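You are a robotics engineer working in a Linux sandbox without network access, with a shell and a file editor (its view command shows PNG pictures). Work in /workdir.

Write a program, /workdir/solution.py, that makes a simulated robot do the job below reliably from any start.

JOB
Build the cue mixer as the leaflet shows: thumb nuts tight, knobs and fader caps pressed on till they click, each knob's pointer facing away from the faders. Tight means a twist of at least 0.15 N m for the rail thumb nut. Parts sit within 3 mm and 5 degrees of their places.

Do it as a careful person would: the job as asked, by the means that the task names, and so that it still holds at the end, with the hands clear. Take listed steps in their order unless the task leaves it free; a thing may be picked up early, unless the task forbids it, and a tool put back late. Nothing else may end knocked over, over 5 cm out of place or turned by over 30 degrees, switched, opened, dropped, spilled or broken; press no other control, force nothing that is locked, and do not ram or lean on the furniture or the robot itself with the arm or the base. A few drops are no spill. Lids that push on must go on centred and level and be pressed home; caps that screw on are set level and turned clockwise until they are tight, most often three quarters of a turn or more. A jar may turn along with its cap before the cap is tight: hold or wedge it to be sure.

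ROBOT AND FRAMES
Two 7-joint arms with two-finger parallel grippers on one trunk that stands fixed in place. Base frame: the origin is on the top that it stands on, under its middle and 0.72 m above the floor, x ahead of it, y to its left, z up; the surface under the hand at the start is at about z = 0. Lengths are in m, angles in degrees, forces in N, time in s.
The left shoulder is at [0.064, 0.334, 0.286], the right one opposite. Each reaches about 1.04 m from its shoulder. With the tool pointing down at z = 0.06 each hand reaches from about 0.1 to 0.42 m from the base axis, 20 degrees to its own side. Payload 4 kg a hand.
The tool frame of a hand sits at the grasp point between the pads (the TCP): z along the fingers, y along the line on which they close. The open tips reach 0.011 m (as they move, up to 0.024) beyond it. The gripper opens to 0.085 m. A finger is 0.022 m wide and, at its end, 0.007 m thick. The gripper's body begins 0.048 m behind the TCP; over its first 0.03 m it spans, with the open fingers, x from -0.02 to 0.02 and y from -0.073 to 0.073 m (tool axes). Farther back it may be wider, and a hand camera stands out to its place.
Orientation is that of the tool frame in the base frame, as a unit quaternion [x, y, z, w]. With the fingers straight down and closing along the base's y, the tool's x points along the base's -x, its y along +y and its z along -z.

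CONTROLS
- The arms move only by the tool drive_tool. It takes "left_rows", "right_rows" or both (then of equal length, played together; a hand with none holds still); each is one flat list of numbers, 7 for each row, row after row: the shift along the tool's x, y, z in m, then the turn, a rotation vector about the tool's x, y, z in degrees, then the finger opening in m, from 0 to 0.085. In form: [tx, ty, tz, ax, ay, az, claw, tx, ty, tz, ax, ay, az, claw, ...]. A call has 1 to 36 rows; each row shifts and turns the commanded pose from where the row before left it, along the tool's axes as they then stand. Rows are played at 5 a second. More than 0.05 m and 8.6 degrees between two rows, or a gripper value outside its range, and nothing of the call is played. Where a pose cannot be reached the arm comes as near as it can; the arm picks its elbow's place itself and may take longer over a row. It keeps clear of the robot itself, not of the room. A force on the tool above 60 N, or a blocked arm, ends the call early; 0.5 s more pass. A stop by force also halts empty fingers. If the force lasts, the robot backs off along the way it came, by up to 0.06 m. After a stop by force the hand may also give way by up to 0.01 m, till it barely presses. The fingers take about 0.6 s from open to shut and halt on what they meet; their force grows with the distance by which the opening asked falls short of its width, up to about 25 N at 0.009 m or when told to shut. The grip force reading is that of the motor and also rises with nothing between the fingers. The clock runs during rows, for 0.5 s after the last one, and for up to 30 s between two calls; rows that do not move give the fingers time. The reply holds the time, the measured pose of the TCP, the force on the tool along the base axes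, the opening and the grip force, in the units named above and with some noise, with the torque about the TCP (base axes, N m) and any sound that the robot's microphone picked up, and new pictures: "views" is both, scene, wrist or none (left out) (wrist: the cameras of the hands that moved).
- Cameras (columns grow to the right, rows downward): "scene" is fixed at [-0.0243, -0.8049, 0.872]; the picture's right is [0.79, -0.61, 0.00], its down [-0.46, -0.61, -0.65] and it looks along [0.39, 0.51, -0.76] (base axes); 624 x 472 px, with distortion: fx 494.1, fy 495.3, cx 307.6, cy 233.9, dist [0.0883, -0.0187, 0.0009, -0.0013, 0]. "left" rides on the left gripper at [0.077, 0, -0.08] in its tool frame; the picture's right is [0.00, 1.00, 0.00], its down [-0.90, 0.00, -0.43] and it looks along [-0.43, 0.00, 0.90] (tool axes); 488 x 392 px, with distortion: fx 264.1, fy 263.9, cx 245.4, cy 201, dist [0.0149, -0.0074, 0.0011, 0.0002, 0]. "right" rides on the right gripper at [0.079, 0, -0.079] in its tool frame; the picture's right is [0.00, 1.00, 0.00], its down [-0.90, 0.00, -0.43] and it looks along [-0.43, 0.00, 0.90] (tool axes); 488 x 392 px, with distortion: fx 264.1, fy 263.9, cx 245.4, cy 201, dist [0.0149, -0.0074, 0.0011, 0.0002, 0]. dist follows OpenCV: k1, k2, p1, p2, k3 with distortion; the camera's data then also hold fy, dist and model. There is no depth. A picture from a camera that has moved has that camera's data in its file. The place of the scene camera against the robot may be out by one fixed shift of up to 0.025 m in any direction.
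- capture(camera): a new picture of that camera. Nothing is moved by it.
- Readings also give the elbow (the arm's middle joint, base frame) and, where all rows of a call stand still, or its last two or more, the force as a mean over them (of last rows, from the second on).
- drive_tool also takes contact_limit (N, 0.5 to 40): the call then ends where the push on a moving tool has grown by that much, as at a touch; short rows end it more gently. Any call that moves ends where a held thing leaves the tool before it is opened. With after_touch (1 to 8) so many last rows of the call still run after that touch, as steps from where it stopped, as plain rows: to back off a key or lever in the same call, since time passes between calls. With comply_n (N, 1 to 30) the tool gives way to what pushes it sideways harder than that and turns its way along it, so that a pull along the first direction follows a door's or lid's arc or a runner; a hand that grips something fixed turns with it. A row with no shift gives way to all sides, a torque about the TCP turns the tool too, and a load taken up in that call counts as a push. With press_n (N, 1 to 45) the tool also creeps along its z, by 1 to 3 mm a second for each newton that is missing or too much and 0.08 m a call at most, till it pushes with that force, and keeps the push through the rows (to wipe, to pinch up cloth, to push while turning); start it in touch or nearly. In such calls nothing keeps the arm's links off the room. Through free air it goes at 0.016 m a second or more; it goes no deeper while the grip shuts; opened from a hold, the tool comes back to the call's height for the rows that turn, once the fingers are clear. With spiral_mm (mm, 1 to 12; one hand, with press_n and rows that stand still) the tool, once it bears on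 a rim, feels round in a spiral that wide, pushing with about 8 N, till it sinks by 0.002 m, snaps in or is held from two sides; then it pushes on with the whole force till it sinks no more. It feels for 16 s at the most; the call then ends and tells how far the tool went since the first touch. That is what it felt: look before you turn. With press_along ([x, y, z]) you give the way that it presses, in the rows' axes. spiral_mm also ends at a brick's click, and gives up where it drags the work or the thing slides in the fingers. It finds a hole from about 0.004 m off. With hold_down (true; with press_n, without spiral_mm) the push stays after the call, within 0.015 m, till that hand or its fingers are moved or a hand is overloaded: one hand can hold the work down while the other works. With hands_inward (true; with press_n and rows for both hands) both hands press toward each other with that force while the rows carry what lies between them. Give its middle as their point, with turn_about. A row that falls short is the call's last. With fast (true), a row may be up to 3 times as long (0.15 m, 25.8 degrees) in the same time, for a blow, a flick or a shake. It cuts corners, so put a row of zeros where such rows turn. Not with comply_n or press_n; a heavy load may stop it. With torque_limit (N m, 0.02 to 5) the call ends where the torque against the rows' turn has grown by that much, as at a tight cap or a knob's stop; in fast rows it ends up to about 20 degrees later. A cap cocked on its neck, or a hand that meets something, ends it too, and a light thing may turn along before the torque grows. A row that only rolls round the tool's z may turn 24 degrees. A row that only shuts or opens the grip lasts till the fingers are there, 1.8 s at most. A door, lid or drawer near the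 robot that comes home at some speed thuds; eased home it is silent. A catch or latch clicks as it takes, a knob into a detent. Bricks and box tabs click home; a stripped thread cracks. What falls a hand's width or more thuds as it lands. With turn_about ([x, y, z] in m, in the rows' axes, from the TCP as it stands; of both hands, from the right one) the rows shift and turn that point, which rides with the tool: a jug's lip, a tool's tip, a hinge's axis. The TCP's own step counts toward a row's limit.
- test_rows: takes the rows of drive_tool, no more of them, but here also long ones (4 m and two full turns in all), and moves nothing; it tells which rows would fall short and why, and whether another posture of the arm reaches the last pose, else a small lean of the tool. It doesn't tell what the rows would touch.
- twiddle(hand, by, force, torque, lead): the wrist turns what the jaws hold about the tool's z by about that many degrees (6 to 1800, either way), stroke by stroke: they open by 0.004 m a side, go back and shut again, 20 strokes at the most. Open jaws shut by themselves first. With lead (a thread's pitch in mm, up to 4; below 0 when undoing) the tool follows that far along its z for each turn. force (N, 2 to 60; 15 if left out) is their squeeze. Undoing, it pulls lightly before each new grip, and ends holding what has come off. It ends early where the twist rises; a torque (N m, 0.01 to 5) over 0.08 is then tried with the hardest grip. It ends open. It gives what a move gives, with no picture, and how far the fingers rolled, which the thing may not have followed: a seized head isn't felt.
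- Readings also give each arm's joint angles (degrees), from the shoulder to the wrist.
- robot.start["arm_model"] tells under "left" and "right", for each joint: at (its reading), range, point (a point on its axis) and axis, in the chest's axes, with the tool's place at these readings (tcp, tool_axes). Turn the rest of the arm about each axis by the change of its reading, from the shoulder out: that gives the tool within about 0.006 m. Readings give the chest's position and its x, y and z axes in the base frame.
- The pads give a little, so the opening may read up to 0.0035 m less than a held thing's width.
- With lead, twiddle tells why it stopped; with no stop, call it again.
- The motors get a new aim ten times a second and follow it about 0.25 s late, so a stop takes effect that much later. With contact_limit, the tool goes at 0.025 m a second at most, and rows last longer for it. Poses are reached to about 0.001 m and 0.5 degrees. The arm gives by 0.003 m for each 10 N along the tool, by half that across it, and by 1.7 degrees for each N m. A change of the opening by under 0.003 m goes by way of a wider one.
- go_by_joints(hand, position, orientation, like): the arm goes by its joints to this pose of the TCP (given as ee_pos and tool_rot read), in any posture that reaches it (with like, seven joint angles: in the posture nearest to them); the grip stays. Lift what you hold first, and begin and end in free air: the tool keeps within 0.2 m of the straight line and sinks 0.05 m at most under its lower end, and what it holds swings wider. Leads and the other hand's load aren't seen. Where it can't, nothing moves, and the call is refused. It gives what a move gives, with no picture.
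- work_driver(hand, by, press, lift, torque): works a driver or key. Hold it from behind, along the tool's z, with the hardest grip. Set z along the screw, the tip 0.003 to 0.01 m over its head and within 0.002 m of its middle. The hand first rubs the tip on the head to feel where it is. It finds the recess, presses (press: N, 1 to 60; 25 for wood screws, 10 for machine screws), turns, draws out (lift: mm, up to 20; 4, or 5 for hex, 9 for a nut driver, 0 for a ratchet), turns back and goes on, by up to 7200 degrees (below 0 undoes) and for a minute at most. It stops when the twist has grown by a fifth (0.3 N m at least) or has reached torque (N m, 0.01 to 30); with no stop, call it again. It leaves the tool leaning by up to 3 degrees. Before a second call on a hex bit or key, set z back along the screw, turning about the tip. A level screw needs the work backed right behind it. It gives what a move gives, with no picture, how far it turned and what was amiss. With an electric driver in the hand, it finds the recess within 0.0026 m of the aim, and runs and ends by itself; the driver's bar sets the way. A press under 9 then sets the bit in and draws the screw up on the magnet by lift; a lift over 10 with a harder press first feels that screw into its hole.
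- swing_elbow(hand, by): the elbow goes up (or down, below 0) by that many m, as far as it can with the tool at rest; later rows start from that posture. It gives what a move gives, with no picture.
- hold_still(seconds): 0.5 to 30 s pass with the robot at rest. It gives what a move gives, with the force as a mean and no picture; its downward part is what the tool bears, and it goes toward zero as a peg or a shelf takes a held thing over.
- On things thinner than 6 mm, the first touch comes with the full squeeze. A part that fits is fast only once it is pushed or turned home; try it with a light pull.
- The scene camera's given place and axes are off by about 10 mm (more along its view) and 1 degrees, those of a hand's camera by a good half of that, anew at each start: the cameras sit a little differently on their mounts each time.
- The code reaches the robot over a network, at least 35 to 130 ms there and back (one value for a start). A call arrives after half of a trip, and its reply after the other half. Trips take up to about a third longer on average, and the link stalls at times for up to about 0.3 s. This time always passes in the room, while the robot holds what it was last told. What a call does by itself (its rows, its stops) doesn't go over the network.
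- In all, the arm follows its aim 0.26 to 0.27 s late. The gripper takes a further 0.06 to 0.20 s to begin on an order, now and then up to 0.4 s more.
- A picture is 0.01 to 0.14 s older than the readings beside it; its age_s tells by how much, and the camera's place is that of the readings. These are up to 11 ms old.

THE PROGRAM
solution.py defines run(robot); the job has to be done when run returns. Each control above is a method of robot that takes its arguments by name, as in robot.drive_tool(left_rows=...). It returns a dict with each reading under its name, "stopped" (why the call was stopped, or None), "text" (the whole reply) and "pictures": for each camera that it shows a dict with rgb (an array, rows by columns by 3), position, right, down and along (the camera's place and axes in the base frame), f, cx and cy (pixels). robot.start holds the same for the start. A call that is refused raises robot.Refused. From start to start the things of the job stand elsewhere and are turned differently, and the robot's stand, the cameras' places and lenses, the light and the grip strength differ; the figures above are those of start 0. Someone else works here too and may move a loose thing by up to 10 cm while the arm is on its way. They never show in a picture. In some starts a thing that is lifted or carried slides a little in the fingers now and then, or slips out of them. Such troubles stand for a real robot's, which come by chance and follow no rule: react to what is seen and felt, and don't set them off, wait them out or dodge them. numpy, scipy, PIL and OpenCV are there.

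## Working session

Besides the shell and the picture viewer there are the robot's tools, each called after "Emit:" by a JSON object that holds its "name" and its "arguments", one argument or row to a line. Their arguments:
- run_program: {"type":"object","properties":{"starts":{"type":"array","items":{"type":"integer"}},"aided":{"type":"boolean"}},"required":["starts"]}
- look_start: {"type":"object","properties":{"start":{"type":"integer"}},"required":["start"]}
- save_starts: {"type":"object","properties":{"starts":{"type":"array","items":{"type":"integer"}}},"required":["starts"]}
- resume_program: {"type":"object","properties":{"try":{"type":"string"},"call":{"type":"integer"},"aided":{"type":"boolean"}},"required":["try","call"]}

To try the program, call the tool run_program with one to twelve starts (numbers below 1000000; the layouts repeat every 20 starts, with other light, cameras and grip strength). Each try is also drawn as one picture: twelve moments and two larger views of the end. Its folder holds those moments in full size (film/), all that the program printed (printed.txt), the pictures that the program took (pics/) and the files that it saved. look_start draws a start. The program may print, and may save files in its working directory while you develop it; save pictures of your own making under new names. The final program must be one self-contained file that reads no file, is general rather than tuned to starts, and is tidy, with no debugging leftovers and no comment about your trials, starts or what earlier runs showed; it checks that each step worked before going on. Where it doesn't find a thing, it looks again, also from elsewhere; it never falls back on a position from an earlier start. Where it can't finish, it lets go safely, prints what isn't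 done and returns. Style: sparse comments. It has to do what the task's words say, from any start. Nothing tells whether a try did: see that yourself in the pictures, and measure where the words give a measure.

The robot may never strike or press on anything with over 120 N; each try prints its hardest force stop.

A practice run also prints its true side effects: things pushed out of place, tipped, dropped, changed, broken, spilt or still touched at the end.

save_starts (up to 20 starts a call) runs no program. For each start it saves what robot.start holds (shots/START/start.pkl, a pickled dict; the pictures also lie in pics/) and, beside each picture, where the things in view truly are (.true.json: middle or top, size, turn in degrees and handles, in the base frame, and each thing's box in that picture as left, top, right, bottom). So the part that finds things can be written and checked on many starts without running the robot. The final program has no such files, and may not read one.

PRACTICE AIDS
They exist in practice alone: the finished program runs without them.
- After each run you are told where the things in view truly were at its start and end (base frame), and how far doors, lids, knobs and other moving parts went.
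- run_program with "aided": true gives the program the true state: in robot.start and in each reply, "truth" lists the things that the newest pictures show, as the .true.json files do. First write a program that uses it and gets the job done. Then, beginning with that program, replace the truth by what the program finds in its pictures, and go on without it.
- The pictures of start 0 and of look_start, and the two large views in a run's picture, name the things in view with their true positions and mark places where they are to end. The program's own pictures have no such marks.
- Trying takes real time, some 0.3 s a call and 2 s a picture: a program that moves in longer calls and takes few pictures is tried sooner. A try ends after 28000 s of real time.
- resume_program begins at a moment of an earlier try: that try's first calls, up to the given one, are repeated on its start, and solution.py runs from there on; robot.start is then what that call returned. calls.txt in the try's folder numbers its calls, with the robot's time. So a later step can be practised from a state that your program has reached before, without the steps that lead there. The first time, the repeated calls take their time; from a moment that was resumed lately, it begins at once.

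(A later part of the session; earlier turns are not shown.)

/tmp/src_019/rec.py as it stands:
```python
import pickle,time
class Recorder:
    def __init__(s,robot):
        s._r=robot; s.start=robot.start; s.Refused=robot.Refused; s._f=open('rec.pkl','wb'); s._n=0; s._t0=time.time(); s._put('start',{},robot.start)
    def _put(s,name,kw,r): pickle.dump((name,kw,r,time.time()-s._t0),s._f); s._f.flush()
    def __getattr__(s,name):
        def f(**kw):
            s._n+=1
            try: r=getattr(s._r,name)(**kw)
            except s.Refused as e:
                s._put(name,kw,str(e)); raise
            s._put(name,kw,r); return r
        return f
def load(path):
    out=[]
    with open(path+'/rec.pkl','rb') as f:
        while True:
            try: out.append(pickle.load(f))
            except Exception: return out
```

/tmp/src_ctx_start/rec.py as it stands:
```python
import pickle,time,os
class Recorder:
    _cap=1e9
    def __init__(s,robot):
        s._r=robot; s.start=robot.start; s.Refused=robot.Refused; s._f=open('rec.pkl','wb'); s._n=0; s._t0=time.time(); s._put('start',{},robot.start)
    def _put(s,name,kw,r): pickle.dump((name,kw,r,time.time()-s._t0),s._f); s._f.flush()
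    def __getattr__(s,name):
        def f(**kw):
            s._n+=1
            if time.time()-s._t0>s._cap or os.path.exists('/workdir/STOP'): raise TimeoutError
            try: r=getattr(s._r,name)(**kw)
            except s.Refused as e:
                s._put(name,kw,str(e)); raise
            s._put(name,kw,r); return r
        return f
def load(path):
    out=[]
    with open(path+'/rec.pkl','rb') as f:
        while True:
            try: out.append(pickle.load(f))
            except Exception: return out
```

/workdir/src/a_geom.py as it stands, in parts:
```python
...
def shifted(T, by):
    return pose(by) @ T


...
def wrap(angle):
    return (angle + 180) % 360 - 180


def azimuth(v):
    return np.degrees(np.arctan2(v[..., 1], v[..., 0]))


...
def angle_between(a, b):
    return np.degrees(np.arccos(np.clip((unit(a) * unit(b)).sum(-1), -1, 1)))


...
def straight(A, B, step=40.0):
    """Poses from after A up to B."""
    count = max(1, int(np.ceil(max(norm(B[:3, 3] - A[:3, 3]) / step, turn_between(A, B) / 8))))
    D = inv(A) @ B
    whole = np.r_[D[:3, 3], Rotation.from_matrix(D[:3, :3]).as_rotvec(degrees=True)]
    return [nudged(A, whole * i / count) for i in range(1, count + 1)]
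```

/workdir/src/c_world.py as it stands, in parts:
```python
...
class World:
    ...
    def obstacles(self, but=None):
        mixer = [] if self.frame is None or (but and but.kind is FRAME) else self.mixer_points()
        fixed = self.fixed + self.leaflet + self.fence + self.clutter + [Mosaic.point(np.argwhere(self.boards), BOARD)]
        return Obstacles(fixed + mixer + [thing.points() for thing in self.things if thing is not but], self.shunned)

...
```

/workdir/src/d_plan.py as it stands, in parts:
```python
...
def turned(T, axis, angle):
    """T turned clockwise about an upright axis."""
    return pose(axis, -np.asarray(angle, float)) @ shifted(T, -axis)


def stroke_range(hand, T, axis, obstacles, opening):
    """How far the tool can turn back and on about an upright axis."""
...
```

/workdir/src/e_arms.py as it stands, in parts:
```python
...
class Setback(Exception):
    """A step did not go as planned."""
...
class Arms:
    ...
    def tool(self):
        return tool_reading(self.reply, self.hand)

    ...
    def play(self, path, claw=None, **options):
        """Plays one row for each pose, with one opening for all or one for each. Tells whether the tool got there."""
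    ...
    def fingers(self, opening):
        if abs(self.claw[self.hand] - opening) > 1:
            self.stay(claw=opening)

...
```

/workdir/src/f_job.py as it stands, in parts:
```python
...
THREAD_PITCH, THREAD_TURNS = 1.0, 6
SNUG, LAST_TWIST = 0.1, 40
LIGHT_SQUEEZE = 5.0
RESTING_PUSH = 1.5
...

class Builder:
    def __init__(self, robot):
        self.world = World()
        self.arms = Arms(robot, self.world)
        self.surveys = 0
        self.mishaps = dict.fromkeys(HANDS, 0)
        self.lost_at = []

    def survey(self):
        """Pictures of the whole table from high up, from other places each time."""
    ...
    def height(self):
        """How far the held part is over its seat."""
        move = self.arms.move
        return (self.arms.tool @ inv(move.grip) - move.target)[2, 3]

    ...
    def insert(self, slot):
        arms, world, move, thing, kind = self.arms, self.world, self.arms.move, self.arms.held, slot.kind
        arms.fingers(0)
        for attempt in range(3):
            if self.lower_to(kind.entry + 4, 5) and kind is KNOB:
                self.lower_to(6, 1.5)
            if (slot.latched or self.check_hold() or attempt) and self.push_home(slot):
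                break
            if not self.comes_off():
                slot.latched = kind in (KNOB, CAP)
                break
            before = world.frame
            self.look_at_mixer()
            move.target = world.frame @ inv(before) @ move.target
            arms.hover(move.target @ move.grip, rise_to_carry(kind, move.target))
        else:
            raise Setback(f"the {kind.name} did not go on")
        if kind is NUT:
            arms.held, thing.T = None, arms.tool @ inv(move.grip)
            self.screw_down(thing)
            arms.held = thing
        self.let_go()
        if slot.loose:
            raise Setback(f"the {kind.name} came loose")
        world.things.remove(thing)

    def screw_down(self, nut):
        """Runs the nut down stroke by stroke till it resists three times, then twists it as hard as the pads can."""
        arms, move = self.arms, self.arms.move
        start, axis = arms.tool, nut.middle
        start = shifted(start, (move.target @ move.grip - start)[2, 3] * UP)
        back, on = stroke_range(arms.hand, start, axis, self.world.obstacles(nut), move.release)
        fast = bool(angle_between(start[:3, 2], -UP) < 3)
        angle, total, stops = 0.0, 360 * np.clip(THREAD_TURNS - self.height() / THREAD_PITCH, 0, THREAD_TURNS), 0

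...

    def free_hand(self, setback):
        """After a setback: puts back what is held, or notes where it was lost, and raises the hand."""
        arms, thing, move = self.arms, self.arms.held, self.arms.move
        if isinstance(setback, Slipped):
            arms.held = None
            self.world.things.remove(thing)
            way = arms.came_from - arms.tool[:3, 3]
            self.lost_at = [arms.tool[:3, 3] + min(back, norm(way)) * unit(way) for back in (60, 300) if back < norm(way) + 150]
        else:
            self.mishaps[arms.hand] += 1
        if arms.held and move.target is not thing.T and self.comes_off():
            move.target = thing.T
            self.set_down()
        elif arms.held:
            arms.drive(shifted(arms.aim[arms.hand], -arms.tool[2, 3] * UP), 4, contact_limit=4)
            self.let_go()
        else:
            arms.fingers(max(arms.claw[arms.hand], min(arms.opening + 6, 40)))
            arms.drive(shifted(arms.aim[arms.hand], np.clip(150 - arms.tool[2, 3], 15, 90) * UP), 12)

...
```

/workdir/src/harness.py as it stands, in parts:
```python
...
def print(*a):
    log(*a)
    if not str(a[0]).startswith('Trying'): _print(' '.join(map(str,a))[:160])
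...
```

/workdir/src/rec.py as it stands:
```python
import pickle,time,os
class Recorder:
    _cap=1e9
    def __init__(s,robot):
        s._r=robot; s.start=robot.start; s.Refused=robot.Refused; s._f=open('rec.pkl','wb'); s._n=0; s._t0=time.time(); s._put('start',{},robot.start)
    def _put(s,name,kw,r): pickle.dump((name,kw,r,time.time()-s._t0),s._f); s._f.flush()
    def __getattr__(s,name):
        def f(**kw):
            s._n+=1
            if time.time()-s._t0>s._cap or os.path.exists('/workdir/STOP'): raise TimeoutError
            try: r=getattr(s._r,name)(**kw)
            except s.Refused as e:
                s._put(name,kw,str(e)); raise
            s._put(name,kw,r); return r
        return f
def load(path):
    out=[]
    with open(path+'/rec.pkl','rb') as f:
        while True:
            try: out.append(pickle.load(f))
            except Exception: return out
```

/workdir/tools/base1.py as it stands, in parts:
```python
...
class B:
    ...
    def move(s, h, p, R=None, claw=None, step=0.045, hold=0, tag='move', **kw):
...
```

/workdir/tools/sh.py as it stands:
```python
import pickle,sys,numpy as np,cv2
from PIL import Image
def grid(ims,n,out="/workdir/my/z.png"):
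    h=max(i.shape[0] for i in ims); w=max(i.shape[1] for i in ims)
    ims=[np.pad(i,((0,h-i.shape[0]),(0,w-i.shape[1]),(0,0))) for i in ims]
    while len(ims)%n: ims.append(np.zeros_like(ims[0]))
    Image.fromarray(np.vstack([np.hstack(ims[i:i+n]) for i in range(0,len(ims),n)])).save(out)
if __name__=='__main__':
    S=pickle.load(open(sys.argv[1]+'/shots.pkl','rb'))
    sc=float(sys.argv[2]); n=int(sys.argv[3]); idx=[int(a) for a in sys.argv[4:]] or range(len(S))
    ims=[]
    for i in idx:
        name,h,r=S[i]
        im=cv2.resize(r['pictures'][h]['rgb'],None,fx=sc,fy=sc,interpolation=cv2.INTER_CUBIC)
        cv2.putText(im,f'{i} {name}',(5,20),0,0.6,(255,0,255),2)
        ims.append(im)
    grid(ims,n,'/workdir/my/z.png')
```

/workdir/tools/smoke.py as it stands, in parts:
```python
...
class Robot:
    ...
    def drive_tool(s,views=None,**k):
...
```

Emit:
{"name": "resume_program", "arguments": {
  "try": "027_start66",
  "call": 276,
  "aided": true
}}

```text
start 66: the program ran to its end; ended at 766 s after 26 calls; force stops 0; side effects: cm nut0 is still touched; picture: runs/029_start66/film.png
truly, at the start (base frame, m): mixer frame middle [0.43, 0.33, 0.03], turned 178.0 degrees; vocal strip middle [0.37, 0.576, 0.031], turned -90.0 degrees; drum strip middle [0.37, 0.508, 0.031], turned -90.0 degrees; master strip middle [0.37, 0.644, 0.031], turned -90.0 degrees; clamp rail middle [0.434, -0.005, 0.021], turned -90.0 degrees; clamp rail middle [0.474, -0.005, 0.021], turned -90.0 degrees; rail thumb nut middle [0.557, 0.174, 0.008], turned -6.0 degrees; rail thumb nut middle [0.595, 0.27, 0.008], turned -170.0 degrees; rail thumb nut middle [0.312, 0.195, 0.008], turned -177.0 degrees; rail thumb nut middle [0.41, -0.196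, 0.008], turned -9.0 degrees; vocal knob middle [0.158, 0.061, 0.009], turned 57.0 degrees; guitar knob middle [0.147, 0.228, 0.009], turned 63.0 degrees; drum knob middle [0.427, 0.175, 0.009], turned 10.0 degrees; vocal knob middle [0.276, -0.041, 0.018], turned 142.0 degrees; guitar knob middle [0.237, 0.134, 0.009], turned 146.0 degrees; drum knob middle [0.303, -0.167, 0.009], turned -150.0 degrees
truly, at the end (base frame, m): mixer frame middle [0.43, 0.33, 0.03], turned 178.0 degrees; vocal strip middle [0.496, 0.327, 0.034], turned 178.0 degrees; guitar strip middle [0.452, 0.329, 0.034], turned 178.0 degrees; drum strip middle [0.408, 0.331, 0.034], turned 178.0 degrees; master strip middle [0.364, 0.332, 0.034], turned 178.0 degrees; clamp rail middle [0.427, 0.248, 0.046], turned -3.0 degrees; clamp rail middle [0.434, 0.412, 0.046], turned -2.0 degrees; rail thumb nut middle [0.531, 0.244, 0.057], turned -10.0 degrees; rail thumb nut middle [0.595, 0.27, 0.008], turned -170.0 degrees; rail thumb nut middle [0.312, 0.195, 0.008], turned -177.0 degrees; vocal knob middle [0.158, 0.061, 0.009], turned 57.0 degrees; guitar knob middle [0.147, 0.228, 0.009], turned 63.0 degrees; drum knob middle [0.427, 0.175, 0.009], turned 10.0 degrees; vocal knob middle [0.276, -0.041, 0.018], turned 142.0 degrees; guitar knob middle [0.237, 0.134, 0.009], turned 146.0 degrees; drum knob middle [0.303, -0.167, 0.009], turned -150.0 degrees
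{'yaw': -4.0}
1 [(0.12, False)] {'yaw': -7.0}
3 [(0.12, True), (0.14, True), (0.15, True), (0.16, True), (0.17, True), (0.18, False)] {'yaw': -9.0}
8 [(0.12, False)] {'yaw': -9.0}
20 [(0.12, False)] {'yaw': -10.0}
```

```bash
cd /workdir; grep -n "NUT_SHAPE" -A3 src/c_world.py | head -8; cat > solution.py <<'EOF'
import numpy as np
from scipy.spatial.transform import Rotation as Ro
def run(robot):
    F=open('out.txt','w')
    def P(*a): print(*a,file=F,flush=True)
    def nut(r):
        p=np.array(r['left_ee_pos'])
        return min([t for t in r['truth'] if 'nut' in t['name']],key=lambda t:np.linalg.norm(np.array(t['centre'])-p))['yaw']
    def yaw(r):
        M=Ro.from_quat(r['left_tool_rot']).as_matrix(); return round(float(np.degrees(np.arctan2(M[1,1],M[0,1]))),2)
    D=lambda rows,**k: robot.drive_tool(left_rows=rows,**k)
    def regrip():
        D([0]*6+[0.028]); return D([0]*7)
    r=D([0,0,0,0,0,-3,0]*8,views='wrist'); P('back',yaw(r),nut(r))
    for i in range(20):
        r=D([0,0,0,0,0,2,0],views='wrist'); P(i,yaw(r),nut(r),r['left_torque'][2],r['left_wrist_force'])
    for step,n in ((1,12),(3,6),(6,6),(3,6)):
      for lim in (0.09,0.11,0.13,0.15):
        r0=regrip()
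        r=D([0,0,0,0,0,step,0]*n,torque_limit=lim); gone=yaw(r0)-yaw(r); P(step,lim,bool(r['stopped']),round(gone,1),r['left_torque'][2])
        D([0]*6+[0.028]); D([0,0,0,0,0,-gone/2,0.028]*2)
      r=D([0]*6+[0.028],views='wrist'); P(nut(r))
    for lim in (0.02,0.03,0.05):
        r=D([0,0,0,0,0,3,0.03]*10,torque_limit=lim); P('air',lim,r['stopped'])
EOF
```

```text
132:NUT = Kind("thumb nut", NUT_SHAPE, (0, 0, 2.5), 5, (21.7, 21.7), range(0, 360, 30), 9)
133-KNOB = Kind("knob", KNOB_SHAPE, (0, 0, 0), 4, (18.4, 18.4), entry=11.2)
134-CAP = Kind("fader cap", CAP_SHAPE, (0, 0, 0), 4, (22, 16), (0, 180), 9.4)
135-FRAME = Kind("frame", BARE_FRAME, (0, 0, 30), 6, (None, 7))
```

Emit:
{"name": "resume_program", "arguments": {
  "try": "027_start66",
  "call": 276,
  "aided": true
}}

```text
start 66: the program ran to its end; ended at 846 s after 108 calls; force stops 0; side effects: none; picture: runs/030_start66/film.png
truly, at the start (base frame, m): mixer frame middle [0.43, 0.33, 0.03], turned 178.0 degrees; vocal strip middle [0.37, 0.576, 0.031], turned -90.0 degrees; drum strip middle [0.37, 0.508, 0.031], turned -90.0 degrees; master strip middle [0.37, 0.644, 0.031], turned -90.0 degrees; clamp rail middle [0.434, -0.005, 0.021], turned -90.0 degrees; clamp rail middle [0.474, -0.005, 0.021], turned -90.0 degrees; rail thumb nut middle [0.557, 0.174, 0.008], turned -6.0 degrees; rail thumb nut middle [0.595, 0.27, 0.008], turned -170.0 degrees; rail thumb nut middle [0.312, 0.195, 0.008], turned -177.0 degrees; rail thumb nut middle [0.41, -0.196, 0.008], turned -9.0 degrees; vocal knob middle [0.158, 0.061, 0.009], turned 57.0 degrees; guitar knob middle [0.147, 0.228, 0.009], turned 63.0 degrees; drum knob middle [0.427, 0.175, 0.009], turned 10.0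 degrees; vocal knob middle [0.276, -0.041, 0.018], turned 142.0 degrees; guitar knob middle [0.237, 0.134, 0.009], turned 146.0 degrees; drum knob middle [0.303, -0.167, 0.009], turned -150.0 degrees
truly, at the end (base frame, m): mixer frame middle [0.43, 0.33, 0.03], turned 178.0 degrees; vocal strip middle [0.496, 0.327, 0.034], turned 178.0 degrees; guitar strip middle [0.452, 0.329, 0.034], turned 178.0 degrees; drum strip middle [0.408, 0.331, 0.034], turned 178.0 degrees; master strip middle [0.364, 0.332, 0.034], turned 178.0 degrees; clamp rail middle [0.427, 0.248, 0.046], turned -2.0 degrees; clamp rail middle [0.434, 0.413, 0.046], turned -2.0 degrees; rail thumb nut middle [0.531, 0.244, 0.057], turned -9.0 degrees; rail thumb nut middle [0.595, 0.27, 0.008], turned -170.0 degrees; rail thumb nut middle [0.312, 0.195, 0.008], turned -177.0 degrees; vocal knob middle [0.158, 0.061, 0.009], turned 57.0 degrees; guitar knob middle [0.147, 0.228, 0.009], turned 63.0 degrees; drum knob middle [0.427, 0.175, 0.009], turned 10.0 degrees; vocal knob middle [0.276, -0.041, 0.018], turned 142.0 degrees; guitar knob middle [0.237, 0.134, 0.009], turned 146.0 degrees; drum knob middle [0.303, -0.167, 0.009], turned -150.0 degrees
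```

```bash
cd /workdir; cat runs/030_start66/out.txt | cut -c1-150
```

```text
back -41.33 18.0
0 -43.23 16.0 -0.01 [1.9, -2.9, 0.5]
1 -45.08 14.0 -0.01 [0.2, -1.0, -0.3]
2 -47.08 12.0 0.02 [2.1, -0.3, -0.3]
3 -49.04 10.0 0.05 [0.5, 0.0, 0.2]
4 -50.99 8.0 0.01 [1.7, -2.2, -0.4]
5 -53.06 6.0 0.07 [1.3, -2.5, -0.7]
6 -54.83 4.0 0.07 [1.0, -2.7, 1.3]
7 -57.01 2.0 0.02 [-0.8, -2.0, 0.3]
8 -58.9 0.0 0.05 [0.1, -1.2, 0.6]
9 -61.04 -2.0 0.04 [0.1, -1.1, -0.1]
10 -63.07 -4.0 0.06 [-0.5, -0.4, 0.2]
11 -65.18 -5.0 0.1 [-0.7, -0.3, -0.2]
12 -67.04 -6.0 0.1 [0.0, 0.2, -0.1]
13 -68.91 -7.0 0.09 [-1.0, -0.8, -0.2]
14 -70.89 -7.0 0.06 [-1.3, -1.3, 0.1]
15 -72.98 -7.0 0.06 [-1.5, -0.3, 2.8]
16 -75.07 -7.0 0.09 [-1.7, 0.3, 2.8]
17 -77.26 -7.0 0.07 [0.5, 1.5, -0.9]
18 -78.86 -7.0 0.06 [-0.3, -0.6, 0.4]
19 -81.05 -7.0 0.11 [-0.2, 1.3, -0.4]
1 0.09 True 1.5 -0.04
1 0.11 True 2.9 -0.02
1 0.13 True 6.4 -0.06
1 0.15 True 7.1 0.06
-9.0
3 0.09 True 2.0 -0.08
3 0.11 True 3.6 0.06
3 0.13 True 5.6 0.02
3 0.15 True 7.7 -0.05
-9.0
6 0.09 True 2.1 -0.1
6 0.11 True 3.3 0.04
6 0.13 True 4.7 -0.1
6 0.15 True 6.9 -0.03
-9.0
3 0.09 True 1.5 -0.1
3 0.11 True 5.2 -0.04
3 0.13 True 5.4 -0.08
3 0.15 True 8.3 -0.07
-9.0
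air 0.02 None
air 0.03 None
air 0.05 None
```

```bash
cd /workdir; cat > /tmp/g2.py <<'EOF'
import sys; sys.path.insert(0,'/workdir/tools')
from dev import *
R=rec.load('/workdir/runs/027_start66')
for i in range(277,380):
    r=R[i][2]
    if isinstance(r,dict) and r.get('truth'):
        print(i,[(t['centre'],t['yaw']) for t in r['truth'] if 'nut' in t['name'] and t['centre'][2]>0.04])
EOF
python3 /tmp/g2.py | tail -8; cat > solution.py <<'EOF'
import numpy as np
from scipy.spatial.transform import Rotation as Ro
def run(robot):
    F=open('out.txt','w')
    def P(*a): print(*a,file=F,flush=True)
    def nut(r):
        p=np.array(r['left_ee_pos'])
        return min([t for t in r['truth'] if 'nut' in t['name']],key=lambda t:np.linalg.norm(np.array(t['centre'])-p))['yaw']
    D=lambda rows,**k: robot.drive_tool(left_rows=rows,**k)
    def back(a,name,o=0.028):
        D([0]*6+[o]); r=D([0,0,0,0,0,-a/6,o]*6,views='wrist'); P(name,nut(r))
    D([0,0,0,0,0,3,0]*13); back(39,'plain3')
    D([0]*7); D([0,0,0,0,0,3,0]*6); back(18,'fresh3')
    D([0]*7); D([0,0,0,0,0,8,0]*5); back(40,'fresh8')
    D([0]*7); D([0,0,0,0,0,20,0]*4); back(80,'fresh20')
    D([0,0,0,0,0,8,0]*10); back(80,'closing8',0.06)
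    D([0,0,0,0,0,8,0]*10); back(80,'closing wide')
    D([0]*7); r=D([0,0.002,0,0,0,0,0]); P(r['left_wrist_force']); D([0,0,0,0,0,8,0]*4,turn_about=[0,-0.002,0]); D([0,-0.002,0,0,0,0,0]); back(32,'side')
    D([0]*7); r=D([0,0,0,3,0,0,0]); P(r['left_wrist_force'],r['left_torque']); D([0,0,0,0,0,8,0]*3); D([0]*6+[0.028]); D([0,0,0,0,0,-8,0.028]*3); D([0,0,0,-3,0,0,0.028]); back(0,'tilt')
    r=D([0,0,-0.03,0,0,0,0.028]); D([0]*6+[0.012]); r=D([0,0,0.002,0,0,0,0.012]*15,contact_limit=4); P(r['stopped'],r['left_ee_pos'])
    r=D([0,0,0,0,0,0,0.012]*6+[0,0,0,0,0,5,0.012]*6,press_n=35); P(r['left_wrist_force'],r['left_torque'])
    D([0,0,-0.02,0,0,0,0.012]); back(30,'top')
EOF
```

```text
372 [([0.531, 0.245, 0.057], -8.0), ([0.537, 0.408, 0.057], -171.0)]
373 [([0.531, 0.245, 0.057], -8.0), ([0.537, 0.408, 0.057], -171.0)]
374 [([0.531, 0.245, 0.057], -8.0), ([0.537, 0.408, 0.057], -171.0)]
375 [([0.531, 0.245, 0.057], -8.0), ([0.537, 0.408, 0.057], -171.0)]
376 [([0.531, 0.245, 0.057], -8.0), ([0.537, 0.408, 0.057], -171.0), ([0.312, 0.196, 0.086], -177.0)]
377 [([0.531, 0.245, 0.057], -8.0), ([0.537, 0.408, 0.057], -171.0), ([0.322, 0.253, 0.087], 178.0)]
378 [([0.531, 0.245, 0.057], -8.0), ([0.537, 0.408, 0.057], -171.0), ([0.322, 0.253, 0.087], 178.0)]
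379 [([0.531, 0.245, 0.057], -8.0), ([0.537, 0.408, 0.057], -171.0), ([0.323, 0.253, 0.072], 178.0)]
```

Emit:
{"name": "resume_program", "arguments": {
  "try": "027_start66",
  "call": 276,
  "aided": true
}}

```text
start 66: the program ran to its end; ended at 791 s after 42 calls; force stops 0; side effects: none; picture: runs/031_start66/film.png
truly, at the start (base frame, m): mixer frame middle [0.43, 0.33, 0.03], turned 178.0 degrees; vocal strip middle [0.37, 0.576, 0.031], turned -90.0 degrees; drum strip middle [0.37, 0.508, 0.031], turned -90.0 degrees; master strip middle [0.37, 0.644, 0.031], turned -90.0 degrees; clamp rail middle [0.434, -0.005, 0.021], turned -90.0 degrees; clamp rail middle [0.474, -0.005, 0.021], turned -90.0 degrees; rail thumb nut middle [0.557, 0.174, 0.008], turned -6.0 degrees; rail thumb nut middle [0.595, 0.27, 0.008], turned -170.0 degrees; rail thumb nut middle [0.312, 0.195, 0.008], turned -177.0 degrees; rail thumb nut middle [0.41, -0.196, 0.008], turned -9.0 degrees; vocal knob middle [0.158, 0.061, 0.009], turned 57.0 degrees; guitar knob middle [0.147, 0.228, 0.009], turned 63.0 degrees; drum knob middle [0.427, 0.175, 0.009], turned 10.0 degrees; vocal knob middle [0.276, -0.041, 0.018], turned 142.0 degrees; guitar knob middle [0.237, 0.134, 0.009], turned 146.0 degrees; drum knob middle [0.303, -0.167, 0.009], turned -150.0 degrees
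truly, at the end (base frame, m): mixer frame middle [0.43, 0.33, 0.03], turned 178.0 degrees; vocal strip middle [0.496, 0.327, 0.034], turned 178.0 degrees; guitar strip middle [0.452, 0.329, 0.034], turned 178.0 degrees; drum strip middle [0.408, 0.331, 0.034], turned 178.0 degrees; master strip middle [0.364, 0.332, 0.034], turned 178.0 degrees; clamp rail middle [0.427, 0.248, 0.046], turned -2.0 degrees; clamp rail middle [0.434, 0.412, 0.046], turned -2.0 degrees; rail thumb nut middle [0.531, 0.244, 0.057], turned -12.0 degrees; rail thumb nut middle [0.595, 0.27, 0.008], turned -170.0 degrees; rail thumb nut middle [0.312, 0.195, 0.008], turned -177.0 degrees; vocal knob middle [0.158, 0.061, 0.009], turned 57.0 degrees; guitar knob middle [0.147, 0.228, 0.009], turned 63.0 degrees; drum knob middle [0.427, 0.175, 0.009], turned 10.0 degrees; vocal knob middle [0.276, -0.041, 0.018], turned 142.0 degrees; guitar knob middle [0.237, 0.134, 0.009], turned 146.0 degrees; drum knob middle [0.303, -0.167, 0.009], turned -150.0 degrees
```

```bash
cd /workdir; cat runs/031_start66/out.txt | cut -c1-150
```

```text
plain3 -8.0
fresh3 -9.0
fresh8 -9.0
fresh20 -11.0
closing8 -11.0
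closing wide -11.0
[-1.3, 2.8, 1.6]
side -12.0
[1.7, -2.9, -0.3] [-0.18, -0.1, -0.02]
tilt -12.0
stopped in row 12 (left hand): the force on the tool changed by as much as was asked; the commanded pose now lies on the row's line, as far along as t
[-10.6, 0.6, 34.9] [0.19, 0.28, 0.24]
top -12.0
```

```bash
cd /workdir; cat > solution.py <<'EOF'
import numpy as np
from scipy.spatial.transform import Rotation as Ro
def run(robot):
    F=open('out.txt','w')
    def P(*a): print(*a,file=F,flush=True)
    def nut(r):
        p=np.array(r['left_ee_pos'])
        return min([t for t in r['truth'] if 'nut' in t['name']],key=lambda t:np.linalg.norm(np.array(t['centre'])-p))['yaw'],r['truth'][0]['centre']
    D=lambda rows,**k: robot.drive_tool(left_rows=[float(x) for x in rows],**k)
    A=[0,0,0.0186]
    def turn(a,n,o,**k):
        r=D([0]*6+[o]); d=-Ro.from_quat(r['left_tool_rot']).as_matrix()[2]
        return D([0,0,0,*(a*d),o]*n,turn_about=A,**k)
    def trial(a,n,name):
        turn(-3,3,0); D([0]*6+[0.028]); turn(3,3,0.028)
        turn(-a*n/12,6,0.028)
        t=D([0]*7)['time_s']; r=turn(a,n,0,fast=a>8.5); f=r['left_wrist_force']; t=r['time_s']-t
        r=turn(-a*n/12,6,0.028,views='wrist'); P(name,a,n,nut(r),f,round(t,1))
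    for a,n in ((20,2),(24,3),(13,3),(8,5),(20,2)): trial(a,n,'up')
    D([0]*6+[0.028]); r=D([0,0,0,0,7,0,0.028]*3,turn_about=A); P(r['left_ee_pos'],r['left_joint angles'],r['stopped'])
    for a,n in ((3,13),(8,5),(13,3),(20,2),(20,3)): trial(a,n,'lean')
EOF
```

```text
(no output)
```

Emit:
{"name": "resume_program", "arguments": {
  "try": "027_start66",
  "call": 276,
  "aided": true
}}

```text
start 66: the program ran to its end; ended at 875 s after 122 calls; force stops 0; side effects: none; picture: runs/032_start66/film.png
truly, at the start (base frame, m): mixer frame middle [0.43, 0.33, 0.03], turned 178.0 degrees; vocal strip middle [0.37, 0.576, 0.031], turned -90.0 degrees; drum strip middle [0.37, 0.508, 0.031], turned -90.0 degrees; master strip middle [0.37, 0.644, 0.031], turned -90.0 degrees; clamp rail middle [0.434, -0.005, 0.021], turned -90.0 degrees; clamp rail middle [0.474, -0.005, 0.021], turned -90.0 degrees; rail thumb nut middle [0.557, 0.174, 0.008], turned -6.0 degrees; rail thumb nut middle [0.595, 0.27, 0.008], turned -170.0 degrees; rail thumb nut middle [0.312, 0.195, 0.008], turned -177.0 degrees; rail thumb nut middle [0.41, -0.196, 0.008], turned -9.0 degrees; vocal knob middle [0.158, 0.061, 0.009], turned 57.0 degrees; guitar knob middle [0.147, 0.228, 0.009], turned 63.0 degrees; drum knob middle [0.427, 0.175, 0.009], turned 10.0 degrees; vocal knob middle [0.276, -0.041, 0.018], turned 142.0 degrees; guitar knob middle [0.237, 0.134, 0.009], turned 146.0 degrees; drum knob middle [0.303, -0.167, 0.009], turned -150.0 degrees
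truly, at the end (base frame, m): mixer frame middle [0.43, 0.33, 0.03], turned 178.0 degrees; vocal strip middle [0.496, 0.327, 0.034], turned 178.0 degrees; guitar strip middle [0.452, 0.329, 0.034], turned 178.0 degrees; drum strip middle [0.408, 0.331, 0.034], turned 178.0 degrees; master strip middle [0.364, 0.332, 0.034], turned 178.0 degrees; clamp rail middle [0.427, 0.248, 0.046], turned -2.0 degrees; clamp rail middle [0.434, 0.413, 0.046], turned -2.0 degrees; rail thumb nut middle [0.531, 0.244, 0.057], turned -12.0 degrees; rail thumb nut middle [0.595, 0.27, 0.008], turned -170.0 degrees; rail thumb nut middle [0.312, 0.195, 0.008], turned -177.0 degrees; vocal knob middle [0.158, 0.061, 0.009], turned 57.0 degrees; guitar knob middle [0.147, 0.228, 0.009], turned 63.0 degrees; drum knob middle [0.427, 0.175, 0.009], turned 10.0 degrees; vocal knob middle [0.276, -0.041, 0.018], turned 142.0 degrees; guitar knob middle [0.237, 0.134, 0.009], turned 146.0 degrees; drum knob middle [0.303, -0.167, 0.009], turned -150.0 degrees
```

```bash
cd /workdir; cat runs/032_start66/out.txt | cut -c1-150
```

```text
up 20 2 (-10.0, [0.43, 0.33, 0.03]) [-1.7, -0.7, 1.2] 1.8
up 24 3 (-10.0, [0.43, 0.33, 0.03]) [-2.8, -0.1, 0.6] 2.1
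up 13 3 (-10.0, [0.43, 0.33, 0.03]) [0.8, -1.7, 0.6] 2.0
up 8 5 (-8.0, [0.43, 0.33, 0.03]) [-2.1, 1.5, -0.2] 3.1
up 20 2 (-10.0, [0.43, 0.33, 0.03]) [-1.5, 1.8, 3.1] 1.8
[0.5248, 0.2409, 0.0767] [-12.7, 45.0, -49.7, 114.9, 77.9, 49.4, -111.2] None
lean 3 13 (-9.0, [0.43, 0.33, 0.03]) [-1.9, 2.4, -0.1] 4.0
lean 8 5 (-9.0, [0.43, 0.33, 0.03]) [-0.4, 0.9, 0.2] 2.3
lean 13 3 (-10.0, [0.43, 0.33, 0.03]) [-1.8, 2.7, -0.2] 2.0
lean 20 2 (-10.0, [0.43, 0.33, 0.03]) [-1.0, 1.1, -0.2] 1.9
lean 20 3 (-12.0, [0.43, 0.33, 0.03]) [1.9, 2.8, 0.1] 2.3
```

```bash
cd /workdir; cp /tmp/solution_027.py solution.py; sed -n 146,335p src/d_plan.py
```

```text
def working_place(world):
    """The frame's pose, shifted a little if it leaves the hands no room beside an arm's base."""
    frame = Thing(FRAME, "wood", world.frame)
    body, others = frame.points(), world.obstacles(frame)

    def gap(by):
        return min(norm((body + by - SHOULDER[hand])[:, :2], axis=1).min() for hand in HANDS)

    def merit(by):
        return gap(by) + 2 * min(others.distance(body + by), 15) - 4000 * world.boards[Mosaic.cell(body + by)].mean()

    return frame.T if gap(0) > 110 else shifted(frame.T, max([*ring(0 * UP, 40), *ring(0 * UP, 30)], key=merit))


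def free_spots(world, thing):
    """Places on the table and the boards for the part, with costs that keep it in the open and away from the edges."""
    room = world.free_room(thing)[::6, ::6]
    spots, room = Mosaic.point(6 * np.argwhere(room > 22), 0), room[room > 22]
    spots[:, 2] = BOARD * world.boards[Mosaic.cell(spots)]
    outlying = world.outlying(spots)
    cost = np.maximum(0, thing.kind.shape.radius + 45 - room) / 20 + np.maximum(0, outlying + 80) / 100
    return spots[outlying < 40], cost[outlying < 40]


def resting_poses(kind, up, spots):
    """The part on each spot of the table with that one of its directions up, in twelve turns."""
    R = nudged(np.eye(4), np.r_[0, 0, 0, unit(np.cross(up + [1e-6, 0, 0], UP)) * angle_between(up, UP)])
    height = -(kind.shape.solid @ up).min()
    return (pose((spots + height * UP)[:, None], np.arange(0, 360, 30.0)) @ R).reshape(-1, 4, 4)


class Regrasp:
    """Plans moves that leave a part on the table, more upright or within better reach of its goal."""

    def __init__(self, world, thing, goal, hand_costs):
        self.kind, self.T, self.goal, self.hand_costs = thing.kind, thing.T, goal, hand_costs
        self.obstacles = world.obstacles(thing)
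        spots, onward = free_spots(world, thing)
        carry = norm(spots - thing.middle, axis=1)
        reach = [hand_costs[hand] + 2 * upright_cost(hand, spots + 40 * UP, 90) for hand in HANDS
                 if goal is None or np.isfinite(upright_cost(hand, goal[:3, 3] + 20 * UP, 30))]
        onward += abs(carry - 90) / 250 + np.min(reach + [np.full(len(spots), 4.0)], 0)
        onward += 3 * (carry < 80) if goal is None else norm(spots - goal[:3, 3], axis=1) / 400
        best = np.argsort(onward)
        best = np.r_[best[:30], best[30:130:2], best[130::5]]
        self.spots, self.onward = spots[best], np.repeat(onward[best], 12)

    def tipping_grips(self, up, rest):
        G, width, cost = grips(self.kind, up, rest, np.arange(-180, 180, 6))
        return G, width, cost + sum((angle_between(G[:, :3, 2], -way) / 55) ** 4 for way in (up, rest))

    def picks(self, hand, T, G, width, cost):
        """The grips that the hand has the reach and room for, best first, as index and cost."""
        rise = rise_to_carry(self.kind, T)
        total = cost + self.hand_costs[hand] + reach_cost(hand, T @ G, rise) if len(G) else []
        for i in np.argsort(total)[:600]:
            if np.isfinite(total[i]) and finger_room(self.obstacles, T @ G[i], rise, width[i], (4.5,))[0]:
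                yield i, total[i]

    def can_pick(self, T, holds):
        return any(any(self.picks(hand, T, *holds)) for hand in HANDS)

    def move_to(self, rest, holds, accept, sequel=None):
        """The cheapest move that leaves the part with rest up. One of the grips in sequel has to be possible then."""
        kind, (G, width, _) = self.kind, holds
        if not len(self.spots) or not self.can_pick(self.T, holds):
            return None
        targets, later, options = resting_poses(kind, rest, self.spots), self.onward, []
        if sequel:
            next_costs = [cost + reach_cost(hand, targets @ grip, CARRY_HEIGHT)
                          for hand in HANDS for grip, _, cost in zip(*sequel)]
            later = later + np.min(next_costs + [np.full(len(targets), np.inf)], 0)
        for hand in HANDS:
            tried = []
            for i, cost in self.picks(hand, self.T, *holds):
                if all(turn_between(G[i], G[j]) > 5 for j in tried):
                    turn = abs(joints(hand, targets @ G[i]) - joints(hand, self.T @ G[i])).max(1)
                    each = cost + later + turn / 150 + 2 * reach_cost(hand, targets @ G[i], CARRY_HEIGHT)
                    options += [(each[j], hand, G[i], width[i], targets[j]) for j in np.flatnonzero(np.isfinite(each))]
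                    tried.append(i)
                if len(tried) == 12:
                    break

        def helps(target):
            if self.obstacles.distance(apply(target, kind.shape.solid)) < 8:
                return False
            margins = [shifted(target, by) for by in ring(0 * UP, 6, 3)] if sequel else []
            return all(self.can_pick(T, sequel) for T in margins) and accept(target)

        return cheapest(kind, self.obstacles, self.T, options, helps, 4000)

    def sides(self, up):
        """The directions of the part that can be up as it lies on its side, the nearest first."""
        if self.kind.round:
            return list(heading(azimuth(up) + np.arange(0, 360, 15 if up[2] < -0.9 else 360)))
        return sorted(heading(np.arange(0, 360, 180 if self.kind is STRIP else 90)), key=lambda side: -side @ up)

    def sequel(self, up):
        """The plain grips for the next step toward standing, with that side up; None for a part that stands."""
        if up[2] > 0.7:
            return None
        after = UP if up[2] > -0.7 else self.sides(up)[0]
        G, width, cost = self.tipping_grips(up, after)
        level = np.flatnonzero(abs(G[:, :3, 1] @ up) + abs(G[:, :3, 1] @ after) < 0.1)
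        best = level[np.unique(G[level, :3, :3].round(2), axis=0, return_index=True)[1]]
        return G[best], width[best], cost[best]

    def plan(self):
        kind, up = self.kind, self.T[2, :3]

        def can_be_fitted(T):
            return self.goal is None or plan_fitting(kind, self.obstacles, T, self.goal, self.hand_costs)

        def is_elsewhere(T):
            return norm((T - self.T)[:3, 3]) > 40 or turn_between(T, self.T) > 20

        rests = [UP] * int(up[2] < 0.98) + self.sides(up) * int(up[2] < 0.7) + [-UP] * int(up[2] < -0.7)
        for rest, accept in [(UP, can_be_fitted)] + [(rest, is_elsewhere) for rest in rests]:
            move = self.move_to(rest, self.tipping_grips(up, rest), accept, self.sequel(rest))
            if move:
                return move
        for sequel in (self.sequel(up), None) if kind.small else ():
            move = self.move_to(up, rough_grips(kind, self.T), is_elsewhere, sequel)
            if move:
                move.square = False
                return move
        return None


def upright_cost(hand, at, rise):
    return reach_cost(hand, downward(at, azimuth(at - SHOULDER[hand])), rise)


def plan_route(hand, start, goal, obstacles, opening, load=None):
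    """Poses to go to by the joints, one after the other, the last being the goal; or None."""
    here, between = tool_at(hand, start), tool_at(hand, (start + joints(hand, goal)) / 2)

    def raised(T, up, out):
        return shifted(T, up * UP + out * heading(azimuth(T[:3, 3] - SHOULDER[hand])))

    def room_at(T):
        room = obstacles.clearance(T, opening)
        if load is not None:
            room = min(room, obstacles.distance(apply(T, load)), apply(T, load)[:, 2].min() - BOARD)
        return room

    routes = [[]]
    for up, out in [(30, 0), (80, 0), (40, -100), (40, 100), (160, 0), (140, -150), (100, 180), (260, -100), (240, -250)]:
        routes += [[raised(between, up, out)], [raised(here, up, out), raised(goal, up, out)]]
    need = min(12.0, room_at(here) - 1.5, room_at(goal) - 1.5)
    best = (min(need - 2, 2.0), None)
    for route in routes:
        if any(slack(hand, T) < 0 for T in route):
            continue
        room, ends = np.inf, [start] + [joints(hand, T) for T in route + [goal]]
        for a, b in zip(ends, ends[1:]):
            count = int(abs(b - a) @ [0.4, 0.3, 0.1, 0.2, 0.1, 0.15, 0.08]) + 3
            for T in tool_at(hand, np.linspace(a, b, count)[1:]):
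                room = min(room, room_at(T))
                if room <= best[0]:
                    break
        if room >= need:
            return route + [goal]
        if room > best[0]:
            best = (room, route + [goal])
    return best[1]


def short_hops(hand, a, b):
    """Joint angles from after a up to b, so close together that the robot makes no detour between them."""
    X = tool_at(hand, np.linspace(a, b, 9))[:, :3, 3]
    if norm(X - np.linspace(X[0], X[-1], 9), axis=1).max() < 165 and X[[0, -1], 2].min() - X[:, 2].min() < 35:
        return [b]
    return short_hops(hand, a, (a + b) / 2) + short_hops(hand, (a + b) / 2, b)


def viewpoints(hand, X, distance, slant):
    """Tool poses from which the hand's camera has the points X in view and does not shade them, with costs."""
    target = X.mean(0)
    bearing, yaw, lean, tilt, far = grid(np.arange(0, 360, 20), np.arange(0, 360, 30), [5, 25, 42],
                                         [0.5 * slant, slant, 1.4 * slant], [1, 1.3, 1.7]).T
    sight = np.sin(np.radians(tilt))[:, None] * heading(bearing) + np.cos(np.radians(tilt))[:, None] * UP
    T = downward(target + distance * far[:, None] * sight, bearing + yaw, lean) @ pose(-CAMERA[:3, 3])
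    Y = apply(inv(T @ CAMERA), X)
    x, y = np.moveaxis(Y[..., :2] / np.maximum(Y[..., 2:], 1), -1, 0)
    cut_off = ((abs(x) > 0.84) | (y < -0.66) | (y > np.where(abs(x) > 0.35, 0.25, 0.08))).mean(1)
    shade = sum(np.maximum(0, 1 - angle_between(apply(T, z * UP) - target, UP) / 40) for z in (0, -80, -200))
    cost = 3 * (far - 1) + abs(tilt - slant) / 15 + 0.8 * shade + 8 * cut_off
    keep = (cut_off < 0.3) & (slack(hand, T) > 2) & (apply(T, 24 * UP)[:, 2] > 62)
    return T[keep], sight[keep], cost[keep]
```

```bash
cd /workdir; sed -n 1,130p src/d_plan.py; grep -n "" runs/027_start76/log.txt | sed -n '/\[46[0-9]\]/,/\[52[0-9]\]/p' | head -30
```

```text
# ---------------------------------------------------------------- planning

CARRY_HEIGHT = 78.0
LOOK_OPENING = 20.0
CAMERA = pose((78, 0, -79.5), pitch=-25.5) @ pose(yaw=90)


class Move:
    """One pick and place. grip is the tool's pose in the part's frame, target the part's pose at the end."""

    def __init__(self, hand, grip, width, opening, target, release, cost):
        self.hand, self.grip, self.width, self.opening = hand, grip, width, opening
        self.target, self.release, self.cost, self.square = target, release, cost, True


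def grips(kind, up_now, up_after, leans):
    """Tool poses in the part's frame that keep the fingertips off the ground at both ends, with widths and costs."""
    spins = azimuth(up_now) + np.arange(0, 360, 15) if kind.round else np.arange(0, 360, 90)
    spin, lean, short = grid(spins, leans, [0, 2.5, 5]).T
    across_x = (spin // 90 % 2).astype(int)
    width = np.array(kind.widths, float)[across_x]
    G = downward(kind.hold, spin, lean)
    G[:, :3, 3] += (kind.depth - short)[:, None] * G[:, :3, 2]
    floors = [(up, (kind.shape.solid @ up).min()) for up in (up_now, up_after)] + [(UP, 6.7)] * (kind is STRIP)
    for up, floor in floors:
        lowest = G[:, :3, 3] @ up - 11 * abs(G[:, :3, 0] @ up) - (width / 2 + 12) * abs(G[:, :3, 1] @ up)
        G[:, :3, 3] += np.maximum(floor + 1.9 - lowest, 0)[:, None] * up
    aside, off_centre, depth = np.einsum("ni,nij->jn", G[:, :3, 3] - kind.hold, G[:, :3, :3])
    G[:, :3, 3] -= off_centre[:, None] * G[:, :3, 1] + 24.2 * G[:, :3, 2]
    cost = 0.3 * (kind.depth - depth) + 0.05 * abs(aside) + 0.4 * across_x * (kind is STRIP)
    keep = (depth > -2.6) & (abs(aside) < 8)
    for up, floor in floors[:2]:
        headroom = (lowest_corners(gripper_boxes(30)[ONE_SIDE], up @ G[:, :3, :3]) - 2 * BULK_MARGINS).min(1)
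        keep &= (G[:, :3, 3] @ up + headroom > floor + 1) & (G[:, :3, 2] @ up < -0.3)
    return G[keep], width[keep], cost[keep]


def rough_grips(kind, T):
    """Like grips, but across a small part any way round: good enough to get it out of a tight spot."""
    X = apply(T, kind.shape.solid)
    yaw, lean, aside = grid(np.arange(0, 360, 15), [-20, 0, 20], [-7, -4, 0, 4, 7]).T
    G = downward(T[:3, 3] + aside[:, None] * heading(yaw), yaw, lean)
    G[:, 2, 3] = np.maximum(T[2, 3] - 4, X[:, 2].min() + 2.2 + 0.19 * abs(lean))
    G[:, :3, 3] -= 24.2 * G[:, :3, 2]
    width = np.ptp(X @ G[:, :3, 1].T, axis=0)
    return inv(T) @ G, width, 0.1 * abs(aside) + 0.2 * width


def above(T, rise):
    """T raised without moving along the line on which the fingers close."""
    across = T[..., :3, 1]
    return shifted(T, rise * unit(UP - across * across[..., 2:]))


def rise_to_carry(kind, T):
    return max(CARRY_HEIGHT - apply(T, kind.shape.solid)[:, 2].min(), 28.0)


def reach_cost(hand, T, rise):
    room = np.minimum(slack(hand, T), slack(hand, above(T, rise)))
    return np.where(room > 0, np.maximum(0, 1 - room / 15), np.inf)


def finger_room(obstacles, T, rise, width, gaps):
    """The first of the openings that fits at T and on the way down to it, and a cost for tightness."""
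    for gap in gaps:
        room = obstacles.clearance(T, width + gap, width)
        if room > 0.9:
            higher = min(obstacles.clearance(above(T, r), width + gap) for r in (5, rise / 2, rise))
            if higher > 0.9:
                failures = sum((turn_between(T, U @ pose(yaw=[0, 180])) < 25) @ [1, 0.5]
                               for U in obstacles.shunned if norm(T[:3, 3] - U[:3, 3]) < 50)
                return width + gap, 0.12 * (gaps[0] - gap) + 0.3 * max(0, 6.5 - higher) + 2 * failures
    return None, np.inf


def cheapest(kind, obstacles, T, options, accept=lambda target: True, patience=150):
    """The cheapest of (cost, hand, grip, width, target) that the fingers have room for."""
    best, at_pick, accepted = None, {}, {}
    for cost, hand, G, width, target in sorted(options, key=lambda option: option[0]):
        if patience <= 0 or cost > (best.cost - 0.1 if best else 1e9):
            break
        if G.tobytes() not in at_pick:
            at_pick[G.tobytes()] = finger_room(obstacles, T @ G, rise_to_carry(kind, T), width, (12, 8, 4.5))
        opening, tight = at_pick[G.tobytes()]
        if opening and accepted.get(target.tobytes(), True):
            patience -= 1
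            release, tight_after = finger_room(obstacles, target @ G, rise_to_carry(kind, target), width, (8, 4.5))
            cost += tight + tight_after
            if release and (not best or cost < best.cost):
                accepted[target.tobytes()] = bool(accept(target))
                if accepted[target.tobytes()]:
                    best = Move(hand, G, width, opening, target, release, cost)
                else:
                    patience -= 8
    return best


def plan_fitting(kind, obstacles, T, goal, hand_costs):
    """The cheapest move that brings the part to its place, or None. A lean of the tool costs extra."""
    best = None
    for lean, extra in [(0, 0), (8, 2.5), (15, 3.5), (22, 4.5), (30, 6)]:
        if best and best.cost < extra + 1.5:
            break
        G, width, cost = grips(kind, T[2, :3], UP, np.unique([-lean, lean]))
        if kind is KNOB:
            cost = cost + 1.5 * G[:, 1, 1] ** 2 - 0.3 * G[:, 1, 0]
        options = []
        for hand, target in itertools.product(HANDS, goal @ pose(yaw=kind.spins)) if len(G) else ():
            roll = joints(hand, target @ G)[:, 6]
            total = (cost + extra + hand_costs[hand] + reach_cost(hand, T @ G, rise_to_carry(kind, T))
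                     + reach_cost(hand, target @ G, rise_to_carry(kind, target))
                     + abs(roll - joints(hand, T @ G)[:, 6]) / 400 + abs(roll) / 600)
            if kind is NUT:
                stroke = 50 if lean < 30 else 25
                total += sum(reach_cost(hand, target @ pose(yaw=yaw) @ G, 10) for yaw in (-stroke, stroke))
            options += [(total[i], hand, G[i], width[i], target) for i in np.flatnonzero(total < (best.cost if best else np.inf))]
        move = cheapest(kind, obstacles, T, options)
        if move and not (best and best.cost < move.cost):
            best = move
    return best


def turned(T, axis, angle):
    """T turned clockwise about an upright axis."""
    return pose(axis, -np.asarray(angle, float)) @ shifted(T, -axis)
```

```bash
cd /workdir; cat tools/ed.py; cat > /tmp/e1.py <<'EOF'
exec(open('tools/ed.py').read())
s=open(F).read()
a=s.index("    def screw_down(self, nut):"); b=s.index("    def free_hand(self, setback):")
s=s[:a]+s[b:]
s=s.replace("""            self.screw_down(thing)
""","""            slot.slack = not Screwing(arms, thing, self.height()).screw_down()
""")
s=s.replace("SNUG, LAST_TWIST = 0.1, 40\n","SNUG, TIGHT = 0.1, 0.15\n")
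s=s.replace('''class Builder:
''','''class Screwing:
    """Strokes about the axis of the thumb nut between the fingers."""

    def __init__(self, arms, nut, height):
        self.arms, self.axis = arms, nut.middle
        self.seated = shifted(arms.tool, -height * UP)
        self.back, self.on = stroke_range(arms.hand, self.seated, self.axis, arms.world.obstacles(nut), arms.move.release)
        self.step = 20 if angle_between(arms.tool[:3, 2], -UP) < 3 else 7.5
        self.angle, self.turns_left = 0.0, np.clip(height / THREAD_PITCH, 0, THREAD_TURNS)

    def path(self, to, step, feed):
        angles = np.linspace(self.angle, to, int(abs(to - self.angle) // step) + 2)[1:]
        turns_left = np.maximum(self.turns_left - feed * (angles - self.angle) / 360, 0)
        return list(shifted(turned(self.seated, self.axis, angles), THREAD_PITCH * turns_left[:, None] * UP))

    def regrip(self, stroke, squeeze=0):
        """Lets go, turns back to have that stroke ahead, and grips again."""
        arms, to = self.arms, max(self.back, min(self.angle, self.on - stroke))
        path, self.angle = self.path(to, self.step, 0), to
        arms.play([arms.aim[arms.hand]] + path, arms.move.release, fast=self.step > 8)
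        arms.aim[arms.hand] = arms.tool
        path = straight(arms.tool, path[-1])
        arms.play(path + path[-1:], [arms.move.release] * len(path) + [squeeze])

    def turn(self, by, step, **options):
        """Turns the nut on. Tells whether its resistance ended the stroke."""
        arms = self.arms
        arms.play(self.path(min(self.on, self.angle + by), step, 1), fast=step > 8, **options)
        gone = wrap(azimuth(self.seated[:3, 1]) - azimuth(arms.aim[arms.hand][:3, 1])) - self.angle
        self.angle, self.turns_left = self.angle + gone, self.turns_left - max(gone, 5) / 360
        return "torque" in (arms.reply["stopped"] or "")

    def screw_down(self):
        """Runs the nut down till it resists three times, then tightens it. Tells whether it took the full twist."""
        stops = 0
        while stops < 3:
            if self.on - self.back < 30 or self.turns_left < -3.5 and not stops:
                raise Setback("the thumb nut did not run down")
            firm = stops or self.turns_left < -0.7
            squeeze = 0 if firm else self.arms.move.width - LIGHT_SQUEEZE
            if self.on - self.angle < 29:
                self.regrip(360, squeeze)
            self.arms.fingers(squeeze)
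            stroke = (100, 3) if firm else (360, self.step)
            stops = stops + 1 if self.turn(*stroke, torque_limit=SNUG) else 0
        for margin in (0.04, 0.02, 0):
            self.regrip(30)
            if self.turn(30, 3, torque_limit=TIGHT + margin):
                return True
            # Where the pads slide, a quick stroke passes on more twist than a slow one.
            self.regrip(79)
            self.turn(79, 20)
        return False


class Builder:
''')
open(F,'w').write(s)
EOF
python3 /tmp/e1.py; grep -n "class Slot" -A28 src/c_world.py; grep -n "doubtful\|racks" src/*.py
```

```text
A,B,C,D,E,F=['/workdir/src/'+n+'.py' for n in 'a_geom b_vision c_world d_plan e_arms f_job'.split()]
def sub(f,a,b):
    s=open(f).read(); assert a in s,(f,a); open(f,'w').write(s.replace(a,b))
def between(f,a,b,new):
    s=open(f).read(); i=s.index(a); j=s.index(b,i) if b else len(s); open(f,'w').write(s[:i]+new+s[j:])
153:class Slot:
154-    def __init__(self, kind, colour, xyz):
155-        self.kind, self.colour, self.T = kind, colour, pose(xyz)
156-        self.done = self.doubtful = self.latched = False
157-
158-    @property
159-    def loose(self):
160-        return self.kind in (KNOB, CAP) and not self.latched
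161-
162-    def __str__(self):
163-        return f"{self.colour} {self.kind.name} at ({self.T[0, 3]:.0f}, {self.T[1, 3]:.0f})"
164-
165-
166-def leaflet_steps():
167-    """The places on the frame, in the leaflet's order."""
168-    knobs = ("red", "blue", "black")
169-    return ([Slot(STRIP, colour, (x, 0, 34)) for x, colour in zip(BAYS, ("cream", "green", "yellow", "grey"))]
170-            + [Slot(RAIL, "steel", (0, y, 45.4)) for y in (82, -82)]
171-            + [Slot(NUT, "brass", (x, y, 57.5)) for x, y in STUDS]
172-            + [Slot(KNOB, colour, (x, y, 52)) for y in (57, 22) for x, colour in zip(BAYS, knobs)]
173-            + [Slot(CAP, colour, (x, -47, 48.1)) for x, colour in zip(BAYS, knobs + ("orange",))])
174-
175-
176-# ---------------------------------------------------------------- recognising parts
177-
178-def line_contrast(views, T, X, across):
179-    """How much brighter each line of points X on the part's top is than its flanks, and how well the top is seen."""
180-    total, weight = np.zeros(len(X)), 0.0
181-    for view in views:
src/c_world.py:156:        self.done = self.doubtful = self.latched = False
src/c_world.py:392:        self.leaflet, self.fence, self.clutter, self.racks = [], [], [], []
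src/c_world.py:407:        for X in self.racks + [points[points[:, 2] != BOARD]]:
src/f_job.py:120:        world.racks = [apply(thing.T, block((-70, -22, 0), (70, 22, 0))) for thing in world.things if thing.kind is RAIL]
src/f_job.py:440:            slot.doubtful = slot.loose
src/f_job.py:445:                slot.doubtful |= not sits_right(slot, closer or views, world.frame, 4)
src/f_job.py:460:                    if slot.doubtful and checks_left:
src/f_job.py:481:    left = [str(slot) for slot in builder.world.slots if slot.doubtful or not slot.done]
```

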